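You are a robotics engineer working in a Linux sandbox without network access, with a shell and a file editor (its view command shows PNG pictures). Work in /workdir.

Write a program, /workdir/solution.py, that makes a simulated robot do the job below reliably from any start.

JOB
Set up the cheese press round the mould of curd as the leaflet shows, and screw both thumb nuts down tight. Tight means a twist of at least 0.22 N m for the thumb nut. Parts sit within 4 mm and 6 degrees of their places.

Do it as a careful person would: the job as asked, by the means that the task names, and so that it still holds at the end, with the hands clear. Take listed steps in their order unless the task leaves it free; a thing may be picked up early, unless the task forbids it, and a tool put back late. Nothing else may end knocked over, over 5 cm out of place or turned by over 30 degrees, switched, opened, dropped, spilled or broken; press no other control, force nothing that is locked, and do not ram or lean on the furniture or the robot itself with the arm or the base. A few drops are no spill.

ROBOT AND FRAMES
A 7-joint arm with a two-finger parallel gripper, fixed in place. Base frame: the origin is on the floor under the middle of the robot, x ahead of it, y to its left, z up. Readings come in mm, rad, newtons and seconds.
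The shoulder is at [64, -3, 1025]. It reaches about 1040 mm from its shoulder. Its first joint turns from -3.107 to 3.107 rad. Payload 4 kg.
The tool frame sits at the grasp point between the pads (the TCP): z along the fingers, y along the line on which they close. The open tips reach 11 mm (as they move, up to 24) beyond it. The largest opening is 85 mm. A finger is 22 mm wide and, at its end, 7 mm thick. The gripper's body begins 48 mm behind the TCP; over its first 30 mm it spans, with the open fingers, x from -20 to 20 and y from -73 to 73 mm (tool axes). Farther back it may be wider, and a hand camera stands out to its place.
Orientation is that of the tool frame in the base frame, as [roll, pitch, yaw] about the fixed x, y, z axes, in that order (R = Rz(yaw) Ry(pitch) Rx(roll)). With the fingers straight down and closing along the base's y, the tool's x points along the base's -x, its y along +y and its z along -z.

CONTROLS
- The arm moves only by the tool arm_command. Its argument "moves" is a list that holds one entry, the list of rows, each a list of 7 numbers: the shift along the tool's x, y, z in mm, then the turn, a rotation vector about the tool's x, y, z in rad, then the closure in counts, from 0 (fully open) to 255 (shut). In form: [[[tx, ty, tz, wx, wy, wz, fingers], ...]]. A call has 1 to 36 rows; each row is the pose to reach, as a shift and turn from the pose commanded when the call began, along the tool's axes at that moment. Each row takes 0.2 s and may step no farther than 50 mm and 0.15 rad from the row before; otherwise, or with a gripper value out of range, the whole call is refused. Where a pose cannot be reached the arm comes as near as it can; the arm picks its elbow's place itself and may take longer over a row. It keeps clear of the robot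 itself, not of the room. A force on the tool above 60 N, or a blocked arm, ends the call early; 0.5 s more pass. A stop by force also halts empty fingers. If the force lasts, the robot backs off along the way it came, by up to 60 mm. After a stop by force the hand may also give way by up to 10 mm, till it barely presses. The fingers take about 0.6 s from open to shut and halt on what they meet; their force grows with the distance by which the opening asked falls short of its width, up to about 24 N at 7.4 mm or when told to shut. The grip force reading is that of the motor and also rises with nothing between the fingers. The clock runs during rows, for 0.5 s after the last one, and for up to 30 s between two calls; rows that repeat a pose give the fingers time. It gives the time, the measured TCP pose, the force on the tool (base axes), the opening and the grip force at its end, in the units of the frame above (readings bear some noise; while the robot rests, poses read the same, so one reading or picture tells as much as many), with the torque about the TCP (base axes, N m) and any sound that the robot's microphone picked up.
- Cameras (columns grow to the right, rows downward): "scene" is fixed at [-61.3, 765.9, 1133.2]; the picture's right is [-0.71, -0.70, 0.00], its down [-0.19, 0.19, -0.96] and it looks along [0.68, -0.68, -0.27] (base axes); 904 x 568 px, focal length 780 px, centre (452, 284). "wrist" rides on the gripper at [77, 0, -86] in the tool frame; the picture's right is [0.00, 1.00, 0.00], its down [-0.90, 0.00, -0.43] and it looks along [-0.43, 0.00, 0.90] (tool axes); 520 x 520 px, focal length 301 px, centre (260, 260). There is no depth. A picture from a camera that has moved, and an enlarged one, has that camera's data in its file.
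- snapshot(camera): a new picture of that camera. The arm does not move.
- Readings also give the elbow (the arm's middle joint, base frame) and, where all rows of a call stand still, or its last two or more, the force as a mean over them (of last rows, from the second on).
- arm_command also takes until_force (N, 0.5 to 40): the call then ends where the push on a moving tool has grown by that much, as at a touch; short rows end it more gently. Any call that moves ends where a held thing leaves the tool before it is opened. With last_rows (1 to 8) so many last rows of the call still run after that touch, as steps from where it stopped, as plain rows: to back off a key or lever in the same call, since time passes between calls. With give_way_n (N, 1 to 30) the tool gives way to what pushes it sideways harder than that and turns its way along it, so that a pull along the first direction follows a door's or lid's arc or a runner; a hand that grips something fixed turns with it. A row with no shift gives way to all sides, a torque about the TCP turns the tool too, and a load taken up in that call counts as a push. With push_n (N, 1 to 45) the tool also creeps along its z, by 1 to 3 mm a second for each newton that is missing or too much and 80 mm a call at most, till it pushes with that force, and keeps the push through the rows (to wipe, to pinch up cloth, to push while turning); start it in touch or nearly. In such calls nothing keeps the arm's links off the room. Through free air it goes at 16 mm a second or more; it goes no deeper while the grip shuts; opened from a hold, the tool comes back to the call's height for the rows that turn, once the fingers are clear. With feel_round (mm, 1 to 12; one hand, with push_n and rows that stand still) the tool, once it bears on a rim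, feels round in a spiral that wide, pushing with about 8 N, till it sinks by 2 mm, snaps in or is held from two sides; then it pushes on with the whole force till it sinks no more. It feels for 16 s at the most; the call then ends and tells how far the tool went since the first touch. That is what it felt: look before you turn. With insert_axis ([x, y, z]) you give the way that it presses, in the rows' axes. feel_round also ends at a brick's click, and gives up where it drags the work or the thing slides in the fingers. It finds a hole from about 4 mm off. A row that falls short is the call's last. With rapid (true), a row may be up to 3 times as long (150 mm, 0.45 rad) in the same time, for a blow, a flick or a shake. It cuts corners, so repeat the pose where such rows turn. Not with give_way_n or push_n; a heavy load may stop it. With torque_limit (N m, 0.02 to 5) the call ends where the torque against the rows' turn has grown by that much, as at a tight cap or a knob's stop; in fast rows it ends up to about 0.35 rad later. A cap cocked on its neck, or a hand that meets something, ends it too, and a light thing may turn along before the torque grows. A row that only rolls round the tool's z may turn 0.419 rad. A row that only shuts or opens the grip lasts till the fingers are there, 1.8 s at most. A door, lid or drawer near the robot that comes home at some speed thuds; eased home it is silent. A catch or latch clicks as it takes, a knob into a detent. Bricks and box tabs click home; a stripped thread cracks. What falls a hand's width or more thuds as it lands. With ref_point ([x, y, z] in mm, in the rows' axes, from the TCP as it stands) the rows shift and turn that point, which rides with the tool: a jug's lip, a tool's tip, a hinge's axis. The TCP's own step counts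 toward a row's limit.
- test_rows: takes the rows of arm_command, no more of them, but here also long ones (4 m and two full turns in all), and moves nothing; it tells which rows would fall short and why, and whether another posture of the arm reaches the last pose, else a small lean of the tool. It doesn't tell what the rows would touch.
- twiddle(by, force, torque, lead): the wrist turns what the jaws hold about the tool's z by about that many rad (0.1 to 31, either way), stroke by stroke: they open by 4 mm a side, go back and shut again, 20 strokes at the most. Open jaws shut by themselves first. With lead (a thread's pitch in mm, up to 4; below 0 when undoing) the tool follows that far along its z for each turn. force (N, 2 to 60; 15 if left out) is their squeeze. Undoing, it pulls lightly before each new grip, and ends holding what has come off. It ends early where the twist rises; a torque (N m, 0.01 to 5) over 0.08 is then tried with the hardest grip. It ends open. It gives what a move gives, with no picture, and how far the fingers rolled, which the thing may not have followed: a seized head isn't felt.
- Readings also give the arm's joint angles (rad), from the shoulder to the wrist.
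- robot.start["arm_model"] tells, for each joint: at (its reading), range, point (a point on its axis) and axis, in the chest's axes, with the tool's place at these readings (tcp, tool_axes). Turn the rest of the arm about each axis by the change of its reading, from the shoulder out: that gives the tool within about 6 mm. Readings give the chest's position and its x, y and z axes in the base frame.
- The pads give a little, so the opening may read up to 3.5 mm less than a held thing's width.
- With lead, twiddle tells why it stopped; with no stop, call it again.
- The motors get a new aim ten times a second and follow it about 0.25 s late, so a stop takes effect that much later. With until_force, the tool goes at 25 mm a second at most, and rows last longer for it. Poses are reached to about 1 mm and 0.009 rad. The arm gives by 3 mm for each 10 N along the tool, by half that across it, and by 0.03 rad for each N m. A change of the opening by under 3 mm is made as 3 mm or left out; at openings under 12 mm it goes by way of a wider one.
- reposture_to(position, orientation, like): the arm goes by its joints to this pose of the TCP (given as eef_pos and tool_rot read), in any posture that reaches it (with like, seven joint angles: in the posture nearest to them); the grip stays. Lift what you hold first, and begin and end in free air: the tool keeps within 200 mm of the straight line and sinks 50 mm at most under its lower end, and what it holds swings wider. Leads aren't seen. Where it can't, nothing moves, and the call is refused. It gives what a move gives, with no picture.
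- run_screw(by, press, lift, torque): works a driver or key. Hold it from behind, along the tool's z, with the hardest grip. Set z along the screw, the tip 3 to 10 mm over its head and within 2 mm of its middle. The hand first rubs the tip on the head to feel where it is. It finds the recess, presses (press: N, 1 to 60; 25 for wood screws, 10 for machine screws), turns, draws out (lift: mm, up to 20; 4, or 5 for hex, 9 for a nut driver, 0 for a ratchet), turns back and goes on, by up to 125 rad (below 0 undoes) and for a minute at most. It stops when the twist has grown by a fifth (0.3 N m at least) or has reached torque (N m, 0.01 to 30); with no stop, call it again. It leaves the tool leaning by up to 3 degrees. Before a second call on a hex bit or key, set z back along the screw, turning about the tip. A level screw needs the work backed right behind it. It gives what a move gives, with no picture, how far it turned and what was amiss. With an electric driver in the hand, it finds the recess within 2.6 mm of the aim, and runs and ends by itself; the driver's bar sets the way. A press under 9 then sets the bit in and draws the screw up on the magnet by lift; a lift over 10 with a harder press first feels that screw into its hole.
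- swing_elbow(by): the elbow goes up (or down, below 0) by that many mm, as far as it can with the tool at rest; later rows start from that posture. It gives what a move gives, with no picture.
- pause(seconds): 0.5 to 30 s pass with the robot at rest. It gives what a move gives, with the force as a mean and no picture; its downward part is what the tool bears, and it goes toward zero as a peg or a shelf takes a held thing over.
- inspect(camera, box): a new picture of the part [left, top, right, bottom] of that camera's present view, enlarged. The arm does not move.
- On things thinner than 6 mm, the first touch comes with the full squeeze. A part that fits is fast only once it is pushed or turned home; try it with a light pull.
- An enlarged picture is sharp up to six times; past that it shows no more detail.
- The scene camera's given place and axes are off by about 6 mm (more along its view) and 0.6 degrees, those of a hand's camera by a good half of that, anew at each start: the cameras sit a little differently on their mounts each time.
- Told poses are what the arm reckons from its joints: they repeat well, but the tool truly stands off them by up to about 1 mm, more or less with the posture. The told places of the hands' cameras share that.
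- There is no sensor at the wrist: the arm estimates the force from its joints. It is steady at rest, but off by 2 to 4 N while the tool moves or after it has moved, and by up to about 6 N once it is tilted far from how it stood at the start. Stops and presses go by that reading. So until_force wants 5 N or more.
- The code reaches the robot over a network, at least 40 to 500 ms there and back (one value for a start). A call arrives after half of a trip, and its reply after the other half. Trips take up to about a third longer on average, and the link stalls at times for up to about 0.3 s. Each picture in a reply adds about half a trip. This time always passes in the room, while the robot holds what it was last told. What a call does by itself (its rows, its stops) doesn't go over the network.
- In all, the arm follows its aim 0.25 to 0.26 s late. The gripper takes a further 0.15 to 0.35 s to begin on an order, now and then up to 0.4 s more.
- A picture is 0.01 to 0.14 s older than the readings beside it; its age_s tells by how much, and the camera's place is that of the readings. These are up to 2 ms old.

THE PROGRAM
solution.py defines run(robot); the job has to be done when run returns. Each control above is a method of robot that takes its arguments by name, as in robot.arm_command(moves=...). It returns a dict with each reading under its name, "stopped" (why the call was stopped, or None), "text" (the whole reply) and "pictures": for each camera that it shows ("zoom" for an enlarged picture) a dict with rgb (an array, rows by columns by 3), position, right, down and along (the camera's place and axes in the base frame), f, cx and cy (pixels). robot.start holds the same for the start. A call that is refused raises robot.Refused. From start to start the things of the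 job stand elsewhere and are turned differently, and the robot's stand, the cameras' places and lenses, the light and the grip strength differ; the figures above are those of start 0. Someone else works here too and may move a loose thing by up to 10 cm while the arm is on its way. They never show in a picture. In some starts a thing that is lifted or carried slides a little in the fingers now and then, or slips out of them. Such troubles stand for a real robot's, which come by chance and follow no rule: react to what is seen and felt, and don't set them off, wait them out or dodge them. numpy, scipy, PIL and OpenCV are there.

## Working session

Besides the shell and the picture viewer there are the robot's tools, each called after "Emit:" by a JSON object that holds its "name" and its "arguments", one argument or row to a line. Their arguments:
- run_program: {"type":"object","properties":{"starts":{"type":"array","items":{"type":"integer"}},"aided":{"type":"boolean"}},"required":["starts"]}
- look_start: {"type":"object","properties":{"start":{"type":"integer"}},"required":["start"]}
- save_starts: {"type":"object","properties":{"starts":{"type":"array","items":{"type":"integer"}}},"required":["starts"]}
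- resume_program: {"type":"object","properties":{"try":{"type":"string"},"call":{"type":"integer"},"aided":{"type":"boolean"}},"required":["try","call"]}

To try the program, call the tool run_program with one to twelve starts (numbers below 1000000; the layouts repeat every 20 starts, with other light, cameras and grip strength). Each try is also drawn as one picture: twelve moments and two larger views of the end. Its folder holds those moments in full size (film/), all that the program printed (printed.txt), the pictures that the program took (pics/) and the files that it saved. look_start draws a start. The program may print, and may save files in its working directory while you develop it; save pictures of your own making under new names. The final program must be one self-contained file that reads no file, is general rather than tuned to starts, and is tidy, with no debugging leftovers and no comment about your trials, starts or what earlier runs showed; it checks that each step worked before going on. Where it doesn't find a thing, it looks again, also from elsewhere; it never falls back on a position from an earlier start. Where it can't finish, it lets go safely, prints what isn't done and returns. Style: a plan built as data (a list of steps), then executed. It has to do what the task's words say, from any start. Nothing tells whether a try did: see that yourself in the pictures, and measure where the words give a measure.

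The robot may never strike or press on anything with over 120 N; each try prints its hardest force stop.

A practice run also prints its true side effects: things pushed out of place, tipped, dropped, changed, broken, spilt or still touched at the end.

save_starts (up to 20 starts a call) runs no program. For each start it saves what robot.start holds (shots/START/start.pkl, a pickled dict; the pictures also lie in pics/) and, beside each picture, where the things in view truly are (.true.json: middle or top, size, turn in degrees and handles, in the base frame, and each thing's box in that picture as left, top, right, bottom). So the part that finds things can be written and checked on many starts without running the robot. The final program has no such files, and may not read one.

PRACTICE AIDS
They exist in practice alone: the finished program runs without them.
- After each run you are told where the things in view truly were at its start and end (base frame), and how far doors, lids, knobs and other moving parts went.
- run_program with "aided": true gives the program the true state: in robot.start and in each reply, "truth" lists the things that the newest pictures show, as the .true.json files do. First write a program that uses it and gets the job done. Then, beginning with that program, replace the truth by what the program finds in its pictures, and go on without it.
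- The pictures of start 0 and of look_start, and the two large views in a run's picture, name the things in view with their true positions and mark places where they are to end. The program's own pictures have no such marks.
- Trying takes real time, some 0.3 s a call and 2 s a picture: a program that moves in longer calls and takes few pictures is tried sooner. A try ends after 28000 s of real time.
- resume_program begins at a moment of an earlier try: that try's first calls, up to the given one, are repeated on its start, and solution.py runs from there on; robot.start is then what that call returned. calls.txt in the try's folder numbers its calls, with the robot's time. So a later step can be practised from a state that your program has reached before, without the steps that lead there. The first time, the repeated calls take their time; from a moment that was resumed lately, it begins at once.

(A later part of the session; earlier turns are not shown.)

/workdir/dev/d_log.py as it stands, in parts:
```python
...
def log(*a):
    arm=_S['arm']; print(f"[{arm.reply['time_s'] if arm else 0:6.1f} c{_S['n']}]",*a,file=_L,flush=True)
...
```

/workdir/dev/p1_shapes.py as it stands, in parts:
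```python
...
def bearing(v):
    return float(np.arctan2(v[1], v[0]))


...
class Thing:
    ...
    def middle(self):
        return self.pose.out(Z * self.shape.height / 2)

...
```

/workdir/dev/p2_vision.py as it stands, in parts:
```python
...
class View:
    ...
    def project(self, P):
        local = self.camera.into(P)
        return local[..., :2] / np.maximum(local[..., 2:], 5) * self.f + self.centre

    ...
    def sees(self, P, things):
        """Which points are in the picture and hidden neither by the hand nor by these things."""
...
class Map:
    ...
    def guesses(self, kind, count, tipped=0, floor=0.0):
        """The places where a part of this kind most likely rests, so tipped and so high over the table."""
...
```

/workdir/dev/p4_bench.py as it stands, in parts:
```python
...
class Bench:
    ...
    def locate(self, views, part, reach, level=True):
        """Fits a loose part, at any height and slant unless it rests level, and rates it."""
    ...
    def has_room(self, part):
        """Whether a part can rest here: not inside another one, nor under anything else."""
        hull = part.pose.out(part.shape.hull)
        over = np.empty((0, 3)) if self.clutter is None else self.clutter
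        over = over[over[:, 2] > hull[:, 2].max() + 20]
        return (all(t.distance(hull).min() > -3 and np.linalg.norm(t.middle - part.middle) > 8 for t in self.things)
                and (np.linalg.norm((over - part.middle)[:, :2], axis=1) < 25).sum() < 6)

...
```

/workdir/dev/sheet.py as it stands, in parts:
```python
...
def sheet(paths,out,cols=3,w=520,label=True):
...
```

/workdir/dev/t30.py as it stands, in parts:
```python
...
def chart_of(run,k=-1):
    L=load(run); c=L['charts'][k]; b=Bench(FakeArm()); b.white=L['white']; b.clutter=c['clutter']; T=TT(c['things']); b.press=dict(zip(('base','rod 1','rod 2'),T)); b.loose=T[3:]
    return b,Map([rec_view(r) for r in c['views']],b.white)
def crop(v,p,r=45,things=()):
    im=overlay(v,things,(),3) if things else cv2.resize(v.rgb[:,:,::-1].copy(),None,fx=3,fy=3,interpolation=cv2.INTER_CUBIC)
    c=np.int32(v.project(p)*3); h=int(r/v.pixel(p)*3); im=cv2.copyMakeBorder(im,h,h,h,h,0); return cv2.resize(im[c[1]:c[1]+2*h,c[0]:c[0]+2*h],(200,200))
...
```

```bash
cd /workdir/runs && cat > ../dev/tl.sh <<'E'
for d in /workdir/runs/$1_start*; do echo "--- $d"; grep -v "fit#.*\(follow_press\|measure_goal\)" $d/log.txt | grep -v "as much as\|SOUND\|== lay\|tipped 0 at" | grep -v "reposture_to.*\[\]" | sed 's/^\[ *[0-9.]* //' | awk '/== survey/{s=1} /== pan/{p=1} /put pan/{print; p=0; next} {if(s||p||/TROUBLE|cannot/) print}' | sed -E 's/ +/ /g; s/moved //; s/deg \[0.0 0.0 0.0\] //; s/fit#[0-9]+ //; s/tipped /t/; s/level //' | cut -c1-130; done
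E
bash ../dev/tl.sh 024
```

```text
--- /workdir/runs/024_start11
c50] == pan
c54] _locate pan [-0.3 -0.6 0.0] 0.85/0.78/0.42 err[1.3 1.2 0.0] tilt0
c57] _locate pan [0.1 0.1 0.0] 0.79/0.74/0.34 err[1.4 1.2 0.0] tilt0
c64] measure_hold pan [-14.7 -3.9 11.1] deg [ 8.4 -1.6 -0.1] 0.66/0.70/0.31 err[ 1.2 0.9 -2.4] tilt15
c66] IN dz -3.4 aim -3.9 xy [0.7 0.1] F [-1.4, -0.6, 2.2] w 3.6
c71] put pan [ 1.7 -0.8 -2.4] deg [ 0.8 -0.8 -0.0] 0.84/0.78/0.50 err[ 2.5 1.2 -2.4] tilt0
c112] cannot lay nut 1
c142] == survey
c169] exam#0 spring t0 [389.3 598.3 758.0] 0.06/0.48/0.90 err[-66.7 618.3 0.0] tilt0
c169] exam#1 spring t0 free [381.3 590.0 763.6] 0.17/0.37/0.88 err[-74.7 610.0 5.6] tilt0
c173] exam#2 spring t0 [525.2 -73.4 758.0] 0.18/0.70/0.87 err[-7.8 81.6 9.0] tilt90
c173] exam#3 spring t0 free [523.3 -67.2 764.8] 0.32/0.63/0.88 err[ 67.3 -47.2 6.8] tilt0
c177] exam#4 spring t0 [527.7 -62.5 758.0] 0.26/0.62/0.88 err[ 71.7 -42.5 0.0] tilt0
c177] exam#5 spring t0 free [523.7 -67.5 765.2] 0.30/0.62/0.89 err[ 67.7 -47.5 7.2] tilt0
c182] exam#6 nut t1 [523.8 -65.6 757.3] 0.64/0.47/0.88 err[ 1.8 -0.6 -0.7] tilt90
c182] exam#7 nut t1 [529.6 -64.9 757.3] 0.42/0.42/0.88 err[ 7.6 0.1 -0.7] tilt90
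c188] exam#8 post t1 [ 522.6 -296.7 749.0] 0.78/0.70/1.12 stripes -0.21 err[ 1.6 -0.7 0.0] tilt90
c188] exam#9 post t1 [ 522.8 -296.4 749.0] 0.74/0.67/1.07 stripes 0.22 err[ 1.8 -0.4 0.0] tilt90
c193] exam#10 spring t1 [ 534.8 -154.6 749.2] 0.51/0.89/1.07 err[1.8 0.4 0.2] tilt90
c198] exam#11 block t0 [ 828.3 -247.0 763.6] 0.24/0.14/0.94 err[137.3 -92.0 4.6] tilt90
c198] exam#12 block t0 free [ 832.4 -242.0 755.7] 0.38/0.13/0.95 err[141.4 -87.0 -3.3] tilt90
c203] exam#13 block t1 [833.7 -28.1 780.1] 0.32/0.24/0.61 err[142.7 126.9 21.1] tilt90
c203] exam#14 block t1 free [837.7 -30.6 778.9] 0.18/0.23/0.74 err[146.7 124.4 19.9] tilt90
c208] exam#15 block t0 [ 824.0 -246.9 785.9] 0.09/0.10/0.93 err[133.0 -91.9 26.9] tilt90
c208] exam#16 block t0 free [ 826.9 -249.2 776.6] 0.22/0.10/0.83 err[135.9 -94.2 17.6] tilt90
c213] exam#17 block t1 [833.5 -30.3 793.4] 0.24/0.22/0.58 err[142.5 124.7 34.4] tilt90
c213] exam#18 block t1 free [838.2 -28.9 800.1] 0.39/0.19/0.65 err[147.2 126.1 41.1] tilt90
c213] survey 11 clutter 1260 missing ['block']
c213] TRUE gauge post [521.0, -296.0, 749.0] 90 -24.0
c213] TRUE pusher block [691.0, -155.0, 759.0] 90 0.0
c213] TRUE coil spring [533.0, -155.0, 749.0] 90 111.0
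c213] TRUE thumb nut [522.0, -65.0, 758.0] 90 90.0
c213] == stand nut 1 [523.8 -65.6 757.3]
c213] grip lean -0.55 roll 0.1 t1 at [513.8 -65.5]
c218] _locate nut [-0.6 1.0 0.0] deg [ 0.0 -0.0 -0.4] 0.80/0.66/0.53 err[ 1.1 0.5 -0.7] tilt90
c221] _locate nut [-1.1 -0.9 0.0] deg [ 0.0 -0.0 3.0] 0.64/0.60/0.54 err[ 0.0 -0.4 -0.7] tilt90
c226] set down at [523.8 -65.6 740.0]
c240] exam#19 nut t0 [524.2 -64.6 750.0] 0.72/0.58/1.15 err[1.2 0.4 0.0] tilt0
c240] exam#20 nut t2 [524.4 -64.0 750.0] 0.45/0.53/0.74 err[1.4 1.0 0.0] tilt0
c240] STOOD nut err[1.2 0.4 0.0] tilt0
c240] == stand post 1 [ 522.8 -296.4 749.0]
c240] grip lean -0.47 roll 1.7 t1 at [ 505.5 -335.2]
c245] _locate post [-0.6 0.1 0.0] deg [ 0.0 0.0 -0.0] 0.66/0.65/0.53 err[ 1.2 -0.3 0.0] tilt90
c248] _locate post [0.4 0.5 0.0] deg [0.0 0.0 0.1] 0.74/0.48/0.51 err[1.6 0.2 0.0] tilt90
c252] set down at [ 522.8 -296.4 740.0]
c268] exam#21 post t0 [ 523.4 -297.1 782.5] 0.80/0.64/1.07 stripes 0.08 err[ 1.4 -1.1 -0.5] tilt0
c268] exam#22 post t2 [ 523.3 -297.1 782.5] 0.81/0.65/1.05 stripes -0.08 err[ 1.3 -1.1 -0.5] tilt0
c268] STOOD post err[ 1.4 -1.1 -0.5] tilt0
c268] == stand spring 1 [ 534.8 -154.6 749.2]
c268] grip lean -0.55 roll 0.7 t1 at [ 518.1 -161.4]
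c272] _locate spring [0.3 1.3 0.0] deg [-0.0 -0.0 2.6] 0.59/0.72/0.55 err[2.1 1.6 0.2] tilt90
c275] _locate spring [-0.2 -0.5 0.0] deg [ 0.0 -0.0 -0.6] 0.47/0.82/0.53 err[1.9 1.1 0.2] tilt90
c279] set down at [ 534.8 -179.6 740.0]
c283] stop stopped in row 5: the arm was blocked (forearm on something outside); [556.4, -158.8, 790.4] F [1.4, 0.6, 1.1] w 17.6
c283] TROUBLE set_down the arm stopped: stopped in row 5: the arm was blocked (forearm on something outside); the commanded pose i
c283] set down at [ 518.4 -161.2 749.2]
c293] real 481
--- /workdir/runs/024_start4
c52] == pan
c56] _locate pan [-0.8 -0.1 0.0] 0.78/0.75/0.40 err[ 0.2 -0.3 0.0] tilt0
c59] _locate pan [ 0.1 -0.0 0.0] 0.78/0.70/0.33 err[ 0.3 -0.3 0.0] tilt0
c67] measure_hold pan [-1.5 1.5 0.6] deg [-1.6 -0.1 0.0] 0.83/0.68/0.32 err[ 0.3 -0.6 0.5] tilt2
c69] IN dz 0.8 aim 0.8 xy [0.6 0.6] F [-1.2, 0.1, -0.2] w 2.4
c74] put pan [ 0.8 0.5 -1.8] deg [ 0.3 -0.2 -0.0] 0.85/0.69/0.49 err[ 1.4 -0.1 -1.8] tilt0
c114] cannot lay nut 1
c144] == survey
c171] exam#0 nut t0 [537.3 29.5 750.0] 0.33/0.51/1.15 err[-0.7 1.5 -7.0] tilt90
c171] exam#1 nut t2 [539.2 33.2 750.0] 0.18/0.44/0.77 err[ 1.2 5.2 -7.0] tilt90
c171] exam#2 nut t0 free [539.0 29.7 748.7] 0.34/0.56/1.15 err[ 1.0 1.7 -8.3] tilt90
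c171] exam#3 nut t2 free [538.5 31.1 760.3] 0.33/0.46/0.75 err[0.5 3.1 3.3] tilt90
c176] exam#4 spring t0 [403.2 654.3 758.0] 0.08/0.24/0.89 err[-341.8 754.3 0.0] tilt0
c176] exam#5 spring t0 free [417.4 654.8 748.3] 0.22/0.40/0.88 err[-327.6 754.8 -9.7] tilt0
c180] exam#6 spring t0 [529.8 29.3 758.0] 0.27/0.63/0.90 err[-215.2 129.3 0.0] tilt0
c180] exam#7 spring t0 free [529.5 26.5 754.2] 0.33/0.66/0.90 err[-215.5 126.5 -3.8] tilt0
c184] exam#8 spring t0 [486.7 630.3 758.0] 0.12/0.16/0.91 err[-258.3 730.3 0.0] tilt0
c184] exam#9 spring t0 free [477.9 629.7 753.6] 0.22/0.19/0.89 err[-267.1 729.7 -4.4] tilt0
c191] exam#10 block t1 [ 500.4 -130.3 760.0] 0.76/0.58/0.68 err[ 0.4 -0.3 0.0] tilt90
c196] exam#11 nut t1 [538.6 26.9 757.3] 0.65/0.66/0.88 err[ 0.6 -1.1 0.3] tilt90
c196] exam#12 nut t1 [538.7 32.7 757.3] 0.47/0.67/0.85 err[0.7 4.7 0.3] tilt90
c201] exam#13 post t1 [577.2 -17.4 749.0] 0.76/0.66/1.10 stripes 0.23 err[ 0.2 -0.4 0.0] tilt90
c201] exam#14 post t1 [577.2 -17.5 749.0] 0.78/0.60/1.04 stripes -0.22 err[ 0.2 -0.5 0.0] tilt90
c206] exam#15 spring t1 [631.9 614.7 749.2] 0.22/0.24/1.11 err[-113.1 714.7 -8.8] tilt0
c206] exam#16 spring t1 free [631.9 611.0 740.4] 0.29/0.29/1.10 err[-113.1 711.0 -17.6] tilt0
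c210] exam#17 spring t1 [632.5 614.1 749.2] 0.22/0.24/1.09 err[-112.5 714.1 -8.8] tilt0
c210] exam#18 spring t1 free [634.5 614.1 745.7] 0.30/0.18/0.97 err[-110.5 714.1 -12.3] tilt0
c215] exam#19 spring t0 [403.1 644.8 767.7] 0.06/0.16/0.91 err[-341.9 744.8 9.7] tilt0
c215] exam#20 spring t0 free [418.8 645.2 769.2] 0.12/0.32/0.81 err[-326.2 745.2 11.2] tilt0
c220] exam#21 spring t0 [487.0 621.5 764.8] 0.10/0.21/0.86 err[-258.0 721.5 6.8] tilt0
c220] exam#22 spring t0 free [480.9 616.3 766.9] 0.17/0.24/0.88 err[-264.1 716.3 8.9] tilt0
c225] exam#23 spring t1 [630.6 616.3 753.6] 0.24/0.20/1.11 err[-114.4 716.3 -4.4] tilt0
c225] exam#24 spring t1 free [634.7 616.3 758.4] 0.33/0.25/1.09 err[-110.3 716.3 0.4] tilt0
c232] exam#25 spring t1 [899.5 103.4 762.2] 0.30/0.33/1.11 err[154.5 203.4 4.2] tilt0
c232] exam#26 spring t1 free [899.2 102.2 764.4] 0.39/0.32/1.11 err[154.2 202.2 6.4] tilt0
c238] exam#27 spring t0 [405.4 643.4 777.5] 0.09/0.16/0.91 err[-339.6 743.4 19.5] tilt0
c238] exam#28 spring t0 free [419.5 638.4 778.5] 0.15/0.27/0.81 err[-325.5 738.4 20.5] tilt0
c242] exam#29 spring t0 [570.0 -7.4 776.9] 0.15/0.65/0.90 err[-175.0 92.6 18.9] tilt0
c242] exam#30 spring t0 free [573.3 -8.1 770.9] 0.31/0.66/0.87 err[-171.7 91.9 12.9] tilt0
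c248] exam#31 spring t0 [897.3 175.1 772.5] 0.29/0.27/0.85 err[152.3 275.1 14.5] tilt0
c248] exam#32 spring t0 free [895.8 174.0 768.9] 0.38/0.27/0.78 err[150.8 274.0 10.9] tilt0
c252] exam#33 spring t0 [907.6 94.7 773.0] 0.25/0.26/0.85 err[162.6 194.7 15.0] tilt0
c252] exam#34 spring t0 free [904.5 95.3 768.5] 0.41/0.30/0.77 err[159.5 195.3 10.5] tilt0
c252] survey 12 clutter 1365 missing []
c252] TRUE gauge post [577.0, -17.0, 749.0] 90 -173.0
c252] TRUE pusher block [500.0, -130.0, 760.0] 90 90.0
c252] TRUE coil spring [723.0, -616.0, 9.0] 90 140.0
c252] TRUE thumb nut [538.0, 28.0, 757.0] 90 180.0
c252] == stand block 1 [ 500.4 -130.3 760.0]
c252] grip lean -0.47 roll 0.3 t1 at [ 480.4 -130.5]
c257] _locate block [-0.1 0.2 0.0] deg [0.0 0.0 0.1] 0.83/0.36/0.40 err[ 0.3 -0.1 0.0] tilt90
c260] _locate block [0.0 0.1 0.0] deg [ 0.0 -0.0 -0.2] 0.87/0.22/0.44 err[ 0.3 -0.0 0.0] tilt90
c264] set down at [ 500.4 -130.3 740.0]
c279] exam#35 block t0 [ 500.9 -130.9 760.0] 0.88/0.35/0.95 err[ 0.9 -0.9 0.0] tilt0
c279] STOOD block err[ 0.9 -0.9 0.0] tilt0
c279] == stand nut 1 [538.6 26.9 757.3]
c279] grip lean -0.55 roll 1.5 t1 at [538.6 16.9]
c283] _locate nut [-0.1 -0.2 0.0] deg [-0.0 0.0 -0.6] 0.74/0.58/0.53 err[ 0.5 -1.3 0.3] tilt90
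c285] TROUBLE pick the fingers met something at the nut
c287] == stand post 1 [577.2 -17.4 749.0]
c287] grip lean -0.47 roll 1.7 t1 at [582.5 -59.6]
c291] _locate post [-0.3 -0.7 0.0] deg [ 0.0 0.0 -0.3] 0.70/0.58/0.53 err[ 0.9 -0.1 0.0] tilt90
c294] _locate post [ 0.1 -0.1 0.0] deg [ 0.0 0.0 -0.1] 0.70/0.43/0.53 err[ 1.0 -0.2 0.0] tilt90
c298] set down at [552.2 -17.4 740.0]
c314] exam#36 post t0 [552.4 -18.6 782.5] 0.79/0.50/1.07 stripes 0.10 err[ 0.4 -0.6 -0.5] tilt0
c314] exam#37 post t2 [552.4 -18.6 782.5] 0.78/0.50/1.04 stripes -0.10 err[ 0.4 -0.6 -0.5] tilt0
c314] STOOD post err[ 0.4 -0.6 -0.5] tilt0
c314] real 448
--- /workdir/runs/024_start5
c53] == pan
c58] _locate pan [0.5 0.7 0.0] 0.78/0.67/0.47 err[-1.4 -1.0 0.0] tilt0
c61] _locate pan [ 0.1 -0.0 0.0] 0.76/0.64/0.29 err[-1.4 -1.0 0.0] tilt0
c68] measure_hold pan [ 0.9 -3.6 13.7] deg [ 8.7 -4.9 0.0] 0.60/0.65/0.36 err[ 1.0 -1.1 0.3] tilt14
c70] IN dz -3.3 aim -3.9 xy [0.1 0.1] F [-0.2, -0.5, -1.2] w 4.0
c76] put pan [ 0.4 0.5 -2.3] deg [-0.1 -1.1 0.0] 0.85/0.71/0.50 err[-0.8 -1.5 -2.3] tilt0
c116] cannot lay nut 1
c146] == survey
c174] exam#0 spring t0 [391.8 650.0 758.0] 0.12/0.39/0.89 err[-98.2 629.0 9.0] tilt90
c174] exam#1 spring t0 free [393.8 643.9 766.5] 0.15/0.36/0.82 err[-96.2 622.9 17.5] tilt90
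c178] exam#2 spring t0 [532.8 -4.7 758.0] 0.28/0.59/0.89 err[ 42.8 -25.7 9.0] tilt90
c178] exam#3 spring t0 free [532.7 -6.9 755.5] 0.35/0.57/0.89 err[ 42.7 -27.9 6.5] tilt90
c184] exam#4 spring t0 [734.8 608.3 758.0] 0.16/0.42/0.84 err[ -2.2 604.3 0.0] tilt0
c184] exam#5 spring t0 free [736.8 608.0 753.3] 0.21/0.40/0.85 err[ -0.2 604.0 -4.7] tilt0
c190] exam#6 block t1 [ 536.4 -158.2 760.0] 0.74/0.59/0.65 err[-1.6 -0.2 0.0] tilt90
c195] exam#7 nut t1 [432.7 619.9 757.3] 0.08/0.46/0.87 err[-205.3 577.9 7.3] tilt0
c195] exam#8 nut t1 [436.5 619.9 757.3] 0.08/0.42/0.85 err[-201.5 577.9 7.3] tilt0
c195] exam#9 nut t1 free [432.1 616.4 765.0] 0.05/0.45/0.66 err[-205.9 574.4 15.0] tilt0
c195] exam#10 nut t1 free [435.3 619.8 765.6] 0.05/0.40/0.88 err[-202.7 577.8 15.6] tilt0
c199] exam#11 nut t1 [435.5 614.2 757.3] 0.11/0.42/0.87 err[-202.5 572.2 7.3] tilt0
c199] exam#12 nut t1 [438.0 617.5 757.3] 0.07/0.37/0.84 err[-200.0 575.5 7.3] tilt0
c199] exam#13 nut t1 free [432.1 618.0 758.4] 0.09/0.47/0.89 err[-205.9 576.0 8.4] tilt0
c199] exam#14 nut t1 free [436.1 618.0 764.6] 0.11/0.39/0.86 err[-201.9 576.0 14.6] tilt0
c204] exam#15 post t1 [591.0 -39.9 749.0] 0.75/0.67/1.12 stripes 0.22 err[-2.0 0.1 0.0] tilt90
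c204] exam#16 post t1 [591.0 -40.0 749.0] 0.78/0.61/1.07 stripes -0.22 err[-2.0 -0.0 0.0] tilt90
c209] exam#17 spring t1 [487.4 21.4 749.2] 0.49/0.86/0.49 err[-2.6 0.4 0.2] tilt90
c214] exam#18 nut t1 [529.2 -11.6 760.1] 0.56/0.55/0.87 err[-1.8 -0.6 2.1] tilt90
c214] exam#19 nut t1 [524.7 -7.7 760.1] 0.37/0.56/0.86 err[-6.3 3.3 2.1] tilt90
c214] exam#20 nut t1 free [529.4 -11.6 758.9] 0.63/0.56/0.87 err[-1.6 -0.6 0.9] tilt90
c214] exam#21 nut t1 free [524.8 -7.6 759.4] 0.40/0.56/0.86 err[-6.2 3.4 1.4] tilt90
c214] survey 12 clutter 1508 missing []
c214] TRUE gauge post [593.0, -40.0, 749.0] 90 10.0
c214] TRUE pusher block [538.0, -158.0, 760.0] 90 -90.0
c214] TRUE coil spring [490.0, 21.0, 749.0] 90 135.0
c214] TRUE thumb nut [531.0, -11.0, 758.0] 90 45.0
c214] == stand block 1 [ 536.4 -158.2 760.0]
c214] grip lean -0.47 roll 0.3 t1 at [ 516.4 -158.3]
c218] _locate block [-0.1 0.1 0.0] deg [ 0.0 -0.0 0.1] 0.83/0.37/0.40 err[-1.7 -0.1 0.0] tilt90
c221] _locate block [ 0.4 -0.1 0.0] deg [ 0.0 -0.0 -0.1] 0.87/0.20/0.44 err[-1.3 -0.2 0.0] tilt90
c225] stop stopped in row 4: the held thing left the tool; the commanded pose is [541.4, -158.3, 817.7] F [2.7, -2.2, 0.8] w 28.0
c227] == stand post 1 [591.0 -39.9 749.0]
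c227] grip lean -0.47 roll -1.3 t1 at [583.9 2.0]
c231] _locate post [0.1 0.4 0.0] deg [-0.0 -0.0 0.2] 0.72/0.64/0.53 err[-1.9 0.5 0.0] tilt90
c231] TROUBLE pick the spring has been moved
c232] == stand spring 1 [487.4 21.4 749.2]
c232] grip lean -0.47 roll 0.6 t1 at [473.4 10.1]
c236] _locate spring [2.4 0.3 0.0] deg [ 0.0 -0.0 5.0] 0.69/0.69/0.56 err[-0.3 0.7 0.2] tilt90
c239] _locate spring [ 0.6 -0.0 0.0] deg [ 0.0 -0.0 0.1] 0.64/0.77/0.53 err[0.4 0.7 0.2] tilt90
c243] set down at [487.4 21.4 740.0]
c256] exam#22 spring t0 [485.2 19.4 758.0] 0.69/0.82/0.85 err[-1.8 -0.6 0.0] tilt0
c256] STOOD spring err[-1.8 -0.6 0.0] tilt0
c256] == stand nut 1 [529.4 -11.6 758.9]
c256] grip lean -0.54 roll 2.4 t1 at [536.4 -18.7]
c261] _locate nut [ 0.2 -0.1 0.0] deg [-0.0 0.0 1.7] 0.74/0.55/0.53 err[-1.3 -0.7 0.9] tilt90
c264] _locate nut [0.2 0.8 0.0] deg [-0.0 -0.0 -0.1] 0.56/0.35/0.39 err[-1.1 0.1 0.9] tilt90
c268] set down at [529.4 -11.6 740.0]
c283] exam#23 nut t0 [529.7 -11.8 750.0] 0.75/0.63/1.13 err[-1.3 -0.8 0.0] tilt0
c283] exam#24 nut t2 [529.9 -11.8 750.0] 0.45/0.55/0.72 err[-1.1 -0.8 0.0] tilt0
c283] STOOD nut err[-1.3 -0.8 0.0] tilt0
c283] real 458
--- /workdir/runs/024_start7
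c53] == pan
c57] _locate pan [-0.3 -0.2 0.0] 0.83/0.71/0.39 err[0.2 1.1 0.0] tilt0
c60] _locate pan [0.0 0.1 0.0] 0.78/0.70/0.32 err[0.2 1.2 0.0] tilt0
c67] measure_hold pan [-1.0 -2.4 -1.5] deg [-0.7 -0.1 0.0] 0.78/0.67/0.29 err[-0.5 1.5 -0.1] tilt1
c69] IN dz 0.7 aim 0.6 xy [ 0.6 -0.1] F [-1.7, -0.1, -0.2] w 4.3
c74] put pan [ 1.1 0.0 -2.6] deg [-0.7 -0.5 -0.0] 0.83/0.66/0.49 err[ 1.2 1.3 -2.6] tilt0
c148] == survey
c176] exam#0 spring t0 [386.0 651.9 758.0] 0.14/0.36/0.91 err[-313.0 524.9 0.0] tilt0
c176] exam#1 spring t0 free [384.8 652.6 750.6] 0.23/0.34/0.88 err[-314.2 525.6 -7.4] tilt0
c180] exam#2 spring t0 [584.8 114.1 758.0] 0.30/0.48/0.89 err[-114.2 -12.9 0.0] tilt0
c180] exam#3 spring t0 free [583.0 114.8 753.2] 0.32/0.51/0.87 err[-116.0 -12.2 -4.8] tilt0
c187] exam#4 spring t0 [735.3 608.5 758.0] 0.09/0.39/0.88 err[ 36.3 481.5 0.0] tilt0
c187] exam#5 spring t0 free [735.1 609.2 757.2] 0.15/0.39/0.88 err[ 36.1 482.2 -0.8] tilt0
c192] exam#6 block t1 [526.4 -68.7 760.0] 0.74/0.56/0.73 err[0.4 1.3 0.0] tilt90
c197] exam#7 nut t1 [582.1 111.0 757.3] 0.64/0.63/0.67 err[ 0.1 1.0 -0.7] tilt90
c197] exam#8 nut t1 [587.9 110.9 757.3] 0.50/0.58/1.07 err[ 5.9 0.9 -0.7] tilt90
c202] exam#9 post t1 [ 697.7 -107.7 749.0] 0.79/0.64/1.12 stripes 0.23 err[-0.3 1.3 0.0] tilt90
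c202] exam#10 post t1 [ 697.7 -107.8 749.0] 0.79/0.61/1.07 stripes -0.22 err[-0.3 1.2 0.0] tilt90
c207] exam#11 spring t1 [600.0 -50.3 749.2] 0.57/0.86/1.09 err[-0.0 1.7 0.2] tilt90
c207] survey 12 clutter 1344 missing []
c207] TRUE gauge post [698.0, -109.0, 749.0] 90 178.0
c207] TRUE pusher block [526.0, -70.0, 760.0] 90 -90.0
c207] TRUE coil spring [600.0, -52.0, 749.0] 90 -20.0
c207] TRUE thumb nut [582.0, 110.0, 758.0] 90 90.0
c207] == stand block 1 [526.4 -68.7 760.0]
c207] grip lean -0.47 roll 0.1 t1 at [506.4 -68.6]
c211] _locate block [-0.5 -0.0 0.0] deg [ 0.0 0.0 -0.2] 0.84/0.35/0.40 err[-0.1 1.3 0.0] tilt90
c214] _locate block [ 0.1 -0.3 0.0] deg [-0.0 -0.0 0.6] 0.87/0.20/0.43 err[-0.0 1.0 0.0] tilt90
c218] set down at [526.4 -68.7 740.0]
c232] exam#12 block t0 [526.2 -67.8 760.0] 0.87/0.38/0.94 err[0.2 1.2 0.0] tilt0
c232] STOOD block err[0.2 1.2 0.0] tilt0
c232] == stand nut 1 [582.1 111.0 757.3]
c232] grip lean -0.55 roll -0.2 t1 at [572.1 111.1]
c236] _locate nut [-1.4 0.0 0.0] deg [ 0.0 0.0 -1.1] 0.79/0.67/0.53 err[-1.3 1.1 -0.7] tilt90
c239] _locate nut [-0.3 -0.2 0.0] deg [0.0 0.0 3.9] 0.62/0.54/0.54 err[-1.6 0.8 -0.7] tilt90
c244] set down at [582.1 111.0 740.0]
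c259] exam#13 nut t0 [582.3 111.8 750.0] 0.70/0.68/1.15 err[0.3 1.8 0.0] tilt0
c259] exam#14 nut t2 [582.5 111.3 750.0] 0.49/0.60/0.77 err[0.5 1.3 0.0] tilt0
c259] STOOD nut err[0.3 1.8 0.0] tilt0
c259] == stand post 1 [ 697.7 -107.7 749.0]
c259] grip lean -0.55 roll 1.7 t1 at [ 696.5 -150.2]
c264] _locate post [-0.7 -0.7 0.0] deg [0.0 0.0 0.2] 0.74/0.50/0.53 err[-1.0 0.6 0.0] tilt90
c267] _locate post [-0.0 0.2 0.0] deg [-0.0 0.0 -0.1] 0.71/0.47/0.51 err[-1.0 0.7 0.0] tilt90
c271] set down at [ 697.7 -107.7 740.0]
c287] exam#15 post t0 [ 698.1 -107.1 782.5] 0.75/0.55/1.07 stripes 0.08 err[ 0.1 0.9 -0.5] tilt0
c287] exam#16 post t2 [ 698.1 -107.1 782.5] 0.75/0.54/1.04 stripes -0.09 err[ 0.1 0.9 -0.5] tilt0
c287] STOOD post err[ 0.1 0.9 -0.5] tilt0
c287] == stand spring 1 [600.0 -50.3 749.2]
c287] grip lean -0.55 roll 1.3 t1 at [593.6 -67.1]
c291] _locate spring [1.5 0.2 0.0] deg [-0.0 0.0 -6.1] 0.61/0.67/0.55 err[1.5 1.9 0.2] tilt90
c294] _locate spring [-1.2 0.9 0.0] deg [ 0.0 -0.0 -1.1] 0.54/0.75/0.51 err[0.3 2.8 0.2] tilt90
c298] set down at [600.0 -50.3 740.0]
c312] exam#17 spring t0 [600.5 -48.9 758.0] 0.67/0.80/0.88 err[0.5 1.1 0.0] tilt0
c312] STOOD spring err[0.5 1.1 0.0] tilt0
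c312] real 524
--- /workdir/runs/024_start8
c51] == pan
c55] _locate pan [-0.5 0.0 0.0] 0.83/0.75/0.43 err[ 1.1 -1.7 0.0] tilt0
c58] _locate pan [0.7 0.1 0.0] 0.78/0.68/0.32 err[ 1.8 -1.6 0.0] tilt0
c65] measure_hold pan [-1.8 0.4 0.0] deg [-0.2 0.2 0.0] 0.77/0.69/0.32 err[ 1.3 -2.1 -0.1] tilt0
c67] IN dz -0.6 aim -0.6 xy [0.8 0.4] F [3.1, -2.2, 0.2] w 4.8
c72] put pan [ 0.1 0.5 -1.2] deg [ 0.8 -0.7 -0.0] 0.84/0.69/0.49 err[ 2.0 -1.9 -1.2] tilt0
c118] cannot lay nut 1
c147] == survey
c175] exam#0 nut t0 [515.6 -60.1 750.0] 0.33/0.51/1.15 err[ 1.6 2.9 -8.0] tilt90
c175] exam#1 nut t2 [514.9 -62.8 750.0] 0.23/0.45/0.76 err[ 0.9 0.2 -8.0] tilt90
c175] exam#2 nut t0 free [514.4 -60.8 753.7] 0.35/0.52/1.14 err[ 0.4 2.2 -4.3] tilt90
c175] exam#3 nut t2 free [514.4 -63.7 755.5] 0.29/0.44/0.74 err[ 0.4 -0.7 -2.5] tilt90
c180] exam#4 spring t0 [391.0 649.2 758.0] 0.13/0.34/0.91 err[-296.0 263.2 0.0] tilt0
c180] exam#5 spring t0 free [388.3 649.0 749.0] 0.24/0.31/0.88 err[-298.7 263.0 -9.0] tilt0
c184] exam#6 spring t0 [498.8 251.0 758.0] 0.27/0.23/0.71 err[-188.2 -135.0 0.0] tilt0
c184] exam#7 spring t0 free [501.3 249.5 760.0] 0.38/0.21/0.82 err[-185.7 -136.5 2.0] tilt0
c189] exam#8 nut t1 [435.3 616.6 757.3] 0.06/0.46/0.86 err[ -6.7 480.6 7.3] tilt0
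c189] exam#9 nut t1 [434.4 618.4 757.3] 0.04/0.43/0.85 err[ -7.6 482.4 7.3] tilt0
c189] exam#10 nut t1 free [432.3 617.3 754.4] 0.05/0.49/0.65 err[ -9.7 481.3 4.4] tilt0
c189] exam#11 nut t1 free [436.7 616.7 759.7] 0.02/0.50/0.64 err[ -5.3 480.7 9.7] tilt0
c196] exam#12 post t1 [ 610.0 -205.3 749.0] 0.75/0.61/1.10 stripes 0.24 err[ 0.0 -2.3 0.0] tilt90
c196] exam#13 post t1 [ 610.0 -205.4 749.0] 0.73/0.57/1.05 stripes -0.22 err[ 0.0 -2.4 0.0] tilt90
c201] exam#14 spring t1 [473.3 3.9 749.2] 0.48/0.74/0.26 err[ 0.3 -1.1 0.2] tilt90
c206] exam#15 nut t0 [514.3 -63.1 752.0] 0.37/0.51/1.15 err[ 0.3 -0.1 -6.0] tilt90
c206] exam#16 nut t2 [514.7 -62.6 752.0] 0.25/0.41/0.75 err[ 0.7 0.4 -6.0] tilt90
c206] exam#17 nut t0 free [513.0 -62.5 750.0] 0.37/0.51/1.13 err[-1.0 0.5 -8.0] tilt90
c206] exam#18 nut t2 free [514.5 -62.5 760.8] 0.36/0.46/0.76 err[0.5 0.5 2.8] tilt90
c213] exam#19 block t1 [827.6 221.4 762.3] 0.19/0.27/0.67 err[136.6 364.4 2.3] tilt90
c213] exam#20 block t1 free [830.6 221.4 765.9] 0.46/0.22/0.74 err[139.6 364.4 5.9] tilt90
c218] exam#21 block t1 [825.1 161.8 763.7] 0.15/0.23/0.65 err[134.1 304.8 3.7] tilt90
c218] exam#22 block t1 free [828.9 166.0 774.0] 0.44/0.25/0.66 err[137.9 309.0 14.0] tilt90
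c224] exam#23 block t1 [ 822.2 -145.5 760.6] 0.31/0.09/0.75 err[131.2 -2.5 0.6] tilt90
c224] exam#24 block t1 free [ 825.4 -146.4 752.5] 0.39/0.10/0.74 err[134.4 -3.4 -7.5] tilt90
c229] exam#25 block t0 [ 828.8 -147.2 768.7] 0.22/0.14/0.93 err[137.8 -4.2 8.7] tilt90
c229] exam#26 block t0 free [ 830.2 -144.2 759.1] 0.37/0.15/0.93 err[139.2 -1.2 -0.9] tilt90
c235] exam#27 block t1 [ 690.0 -148.5 767.6] 0.38/0.51/0.75 err[-1.0 -5.5 7.6] tilt90
c235] exam#28 block t1 free [ 691.6 -144.9 760.6] 0.83/0.54/0.77 err[ 0.6 -1.9 0.6] tilt90
c241] exam#29 nut t1 [628.5 596.4 774.3] 0.21/0.42/0.88 err[186.5 460.4 24.3] tilt0
c241] exam#30 nut t1 [627.1 596.6 774.3] 0.21/0.36/0.86 err[185.1 460.6 24.3] tilt0
c241] exam#31 nut t1 free [627.9 595.2 775.9] 0.30/0.29/0.80 err[185.9 459.2 25.9] tilt0
c241] exam#32 nut t1 free [632.7 594.7 783.3] 0.30/0.40/0.86 err[190.7 458.7 33.3] tilt0
c246] exam#33 nut t0 [448.8 127.0 769.2] 0.25/0.38/1.14 err[ 6.8 -9.0 19.2] tilt0
c246] exam#34 nut t2 [441.4 132.1 769.2] 0.20/0.54/0.71 err[-0.6 -3.9 19.2] tilt0
c246] exam#35 nut t0 free [444.8 130.5 759.5] 0.39/0.52/1.10 err[ 2.8 -5.5 9.5] tilt0
c246] exam#36 nut t2 free [443.5 133.4 761.7] 0.36/0.56/0.73 err[ 1.5 -2.6 11.7] tilt0
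c251] exam#37 nut t1 [622.0 594.3 784.8] 0.22/0.48/0.87 err[180.0 458.3 34.8] tilt0
c251] exam#38 nut t1 [623.4 595.4 784.8] 0.15/0.39/0.86 err[181.4 459.4 34.8] tilt0
c251] exam#39 nut t1 free [620.9 593.4 785.4] 0.17/0.39/0.66 err[178.9 457.4 35.4] tilt0
c251] exam#40 nut t1 free [625.3 594.9 784.4] 0.29/0.39/0.87 err[183.3 458.9 34.4] tilt0
c256] exam#41 nut t2 [443.0 135.7 773.2] 0.22/0.53/0.77 err[ 1.0 -0.3 23.2] tilt0
c256] exam#42 nut t0 [440.2 141.5 773.2] 0.21/0.38/1.15 err[-1.8 5.5 23.2] tilt0
c256] exam#43 nut t2 free [444.4 129.5 764.5] 0.31/0.47/0.74 err[ 2.4 -6.5 14.5] tilt0
c256] exam#44 nut t0 free [446.1 127.6 764.6] 0.37/0.48/1.14 err[ 4.1 -8.4 14.6] tilt0
c256] survey 11 clutter 1504 missing ['nut']
c256] TRUE gauge post [610.0, -203.0, 749.0] 90 8.0
c256] TRUE pusher block [691.0, -143.0, 760.0] 90 0.0
c256] TRUE coil spring [473.0, 5.0, 749.0] 90 64.0
c256] TRUE thumb nut [514.0, -63.0, 758.0] 90 0.0
c256] == stand post 1 [ 610.0 -205.3 749.0]
c256] grip lean -0.47 roll 2.1 t1 at [ 615.8 -247.4]
c260] _locate post [0.8 0.6 0.0] deg [-0.0 0.0 -0.2] 0.68/0.57/0.53 err[ 0.8 -1.7 0.0] tilt90
c263] _locate post [ 0.1 -0.2 0.0] deg [ 0.0 -0.0 0.1] 0.63/0.39/0.51 err[ 0.9 -2.0 0.0] tilt90
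c267] set down at [ 610.0 -205.3 740.0]
c284] exam#45 post t0 [ 610.6 -206.9 782.5] 0.82/0.56/1.07 stripes 0.08 err[ 0.6 -1.9 -0.5] tilt0
c284] exam#46 post t2 [ 610.6 -206.9 782.5] 0.84/0.55/1.03 stripes -0.08 err[ 0.6 -1.9 -0.5] tilt0
c284] STOOD post err[ 0.6 -1.9 -0.5] tilt0
c284] == stand spring 1 [473.3 3.9 749.2]
c284] grip lean 0.0 roll -0.6 t1 at [487.9 -6.5]
c288] _locate spring [-0.7 0.2 0.0] deg [0.0 0.0 9.4] 0.58/0.77/0.57 err[-0.4 -1.0 0.2] tilt90
c291] _locate spring [ 1.5 -1.2 0.0] deg [-0.0 0.0 -0.3] 0.50/0.87/0.56 err[ 1.0 -2.1 0.2] tilt90
c296] set down at [473.3 -14.1 749.2]
c310] exam#47 spring t1 [477.6 10.6 749.2] 0.36/0.65/0.40 err[3.6 3.6 0.2] tilt90
c310] exam#48 spring t1 free [479.2 5.3 755.5] 0.43/0.72/0.34 err[ 5.2 -1.7 6.5] tilt90
c310] grip lean -0.48 roll 1.6 t1 at [479.6 -12.7]
c314] _locate spring [-3.7 4.6 0.0] deg [-0.0 0.0 -8.6] 0.57/0.58/0.55 err[1.5 2.9 6.5] tilt90
c317] _locate spring [1.9 3.6 0.0] deg [ 0.0 0.0 -0.9] 0.53/0.66/0.53 err[3.3 6.5 6.5] tilt90
c320] TROUBLE pick the fingers missed the spring
c322] == stand block 1 [ 691.6 -144.9 760.6]
c322] grip lean -0.47 roll 1.8 t1 at [ 691.7 -164.9]
c326] _locate block [0.5 1.0 0.0] deg [ 0.0 -0.0 -0.2] 0.84/0.34/0.40 err[ 1.2 -1.0 0.6] tilt90
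c329] _locate block [0.4 0.1 0.0] deg [-0.0 -0.0 0.0] 0.84/0.26/0.44 err[ 1.6 -0.9 0.6] tilt90
c333] set down at [ 691.6 -144.9 740.0]
c349] exam#49 block t0 [ 692.4 -146.7 760.0] 0.89/0.37/0.96 err[ 0.4 -1.7 0.0] tilt0
c349] STOOD block err[ 0.4 -1.7 0.0] tilt0
c349] real 528
```

```bash
cd /workdir/runs && grep -h "tipped 0 at" 024_start{4,5,7,8,11}/log.txt | awk '$0 ~ /c5[0-9]\]/' | cut -c14-; awk '$1>=279 && $1<=285' 024_start11/joints.txt | cut -c1-170; echo; awk '$1>=283 && $1<=286' 024_start4/joints.txt | cut -c1-170; grep "c285\]" 024_start4/log.txt | cut -c1-200
cd /workdir/dev; cat > t35.py <<'E'
from t30 import *
ims=[]
for run,kind,x,y in(('024_start11','block',691,-155),('024_start8','block',691,-143),('024_start8','nut',514,-63),('024_start5','nut',531,-11)):
    b,ch=chart_of(run); G=[g for g in ch.guesses(kind,40,1) if b.has_room(g)]; A=list(ch.guesses(kind,40,1))
    near=lambda G:[k for k,g in enumerate(G) if np.hypot(g.middle[0]-x,g.middle[1]-y)<15]
    out=[]
    for k in near(G):
        g=G[k]; d=g.middle[:2]-[x,y]; yaw=np.degrees(bearing(g.pose.R[:,2])); r=b.locate(ch.views,g,5); out.append((k,np.round(d).tolist(),round(yaw),'%.2f/%.2f'%r[:2],round(np.degrees(bearing(g.pose.R[:,2])))))
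    print(run,kind,near(A),out)
    p=np.array([x,y,758.]); V=sorted((v for v in ch.views if v.sees(p[None],[])[0]),key=lambda v:np.linalg.norm(v.project(p)-260))
    ims+=[crop(v,p,things=[G[near(G)[0]]] if near(G) else []) for v in V[:2]]
sheet(ims,'/workdir/v/f.png',8,150)
E
python3 t35.py
```

```text
  grip lean 0.33 roll -0.3 tipped 0 at [717.9 491.8]
  grip lean -0.18 roll 2.3 tipped 0 at [689.0 488.3]
  grip lean 0.33 roll 0.3 tipped 0 at [703.4 515.3]
  grip lean 0.25 roll 0.3 tipped 0 at [697.6 482.3]
  grip lean 0.33 roll 0.5 tipped 0 at [776.6 397.7]
279 arm_command stand spring [541.4, -149.9, 819.9] [-0.058, 1.037, 0.173, 1.058, 0.159, 1.518, 0.564] [1.2, 1.4, -1.8] 17.6
280 arm_command stand spring [541.2, -150.3, 880.8] [-0.058, 0.958, 0.175, 1.019, 0.169, 1.628, 0.592] [0.7, -0.4, -1.0] 17.6
281 arm_command stand spring [547.0, -157.4, 879.9] [0.532, 0.73, 0.89, 1.794, -0.14, 0.639, -1.089] [2.2, 0.7, 1.3] 17.6
282 arm_command stand spring [548.7, -162.2, 879.8] [0.459, 1.351, 1.166, 0.99, -0.169, 1.651, -1.864] [3.2, 1.0, -0.8] 17.6
283 arm_command stand spring [556.4, -158.8, 790.4] [0.445, 1.484, 1.127, 0.953, -0.258, 1.583, -1.962] [1.4, 0.6, 1.1] 17.6
284 arm_command stand spring [556.2, -159.1, 880.8] [0.459, 1.346, 1.166, 0.974, -0.178, 1.649, -1.874] [0.9, 1.4, -0.6] 17.6
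285 arm_command stand spring [547.0, -153.8, 880.0] [-0.148, 0.658, 0.276, 1.497, -0.201, 1.045, 0.005] [-0.3, 0.3, 1.4] 17.6

284 arm_command stand nut [538.5, 40.7, 853.6] [0.178, 0.799, -0.372, 1.545, 0.789, 1.264, 0.67] [0.2, -0.1, -0.1] 48.3
285 arm_command stand nut [539.0, 40.6, 771.9] [0.199, 0.939, -0.335, 1.58, 0.869, 1.129, 0.546] [0.3, 0.1, -0.3] 48.3
286 arm_command stand nut [538.6, 40.8, 1013.8] [0.164, 0.599, -0.41, 1.337, 0.689, 1.58, 0.909] [-0.6, -0.3, -0.8] 48.3
[ 508.9 c285]   stop stopped in row 17: the force on the tool changed by as much as was ask [539.0, 40.6, 771.9] F [0.3, 0.1, -0.3] w 48.3
[ 513.3 c285] TROUBLE pick the fingers met something at the nut
024_start11 block [0, 1] [(0, [2.0, -2.0], 0, '0.44/0.53', 0), (1, [2.0, -2.0], 176, '0.39/0.49', 180)]
024_start8 block [0, 1] [(0, [1.0, -4.0], 0, '0.45/0.52', 0), (1, [1.0, -4.0], 176, '0.39/0.48', 180)]
024_start8 nut [26, 31] [(23, [4.0, 1.0], 69, '0.21/0.47', 62), (28, [6.0, 0.0], -171, '0.08/0.51', -167)]
024_start5 nut [31] [(28, [-2.0, 0.0], 138, '0.54/0.57', 135)]
```

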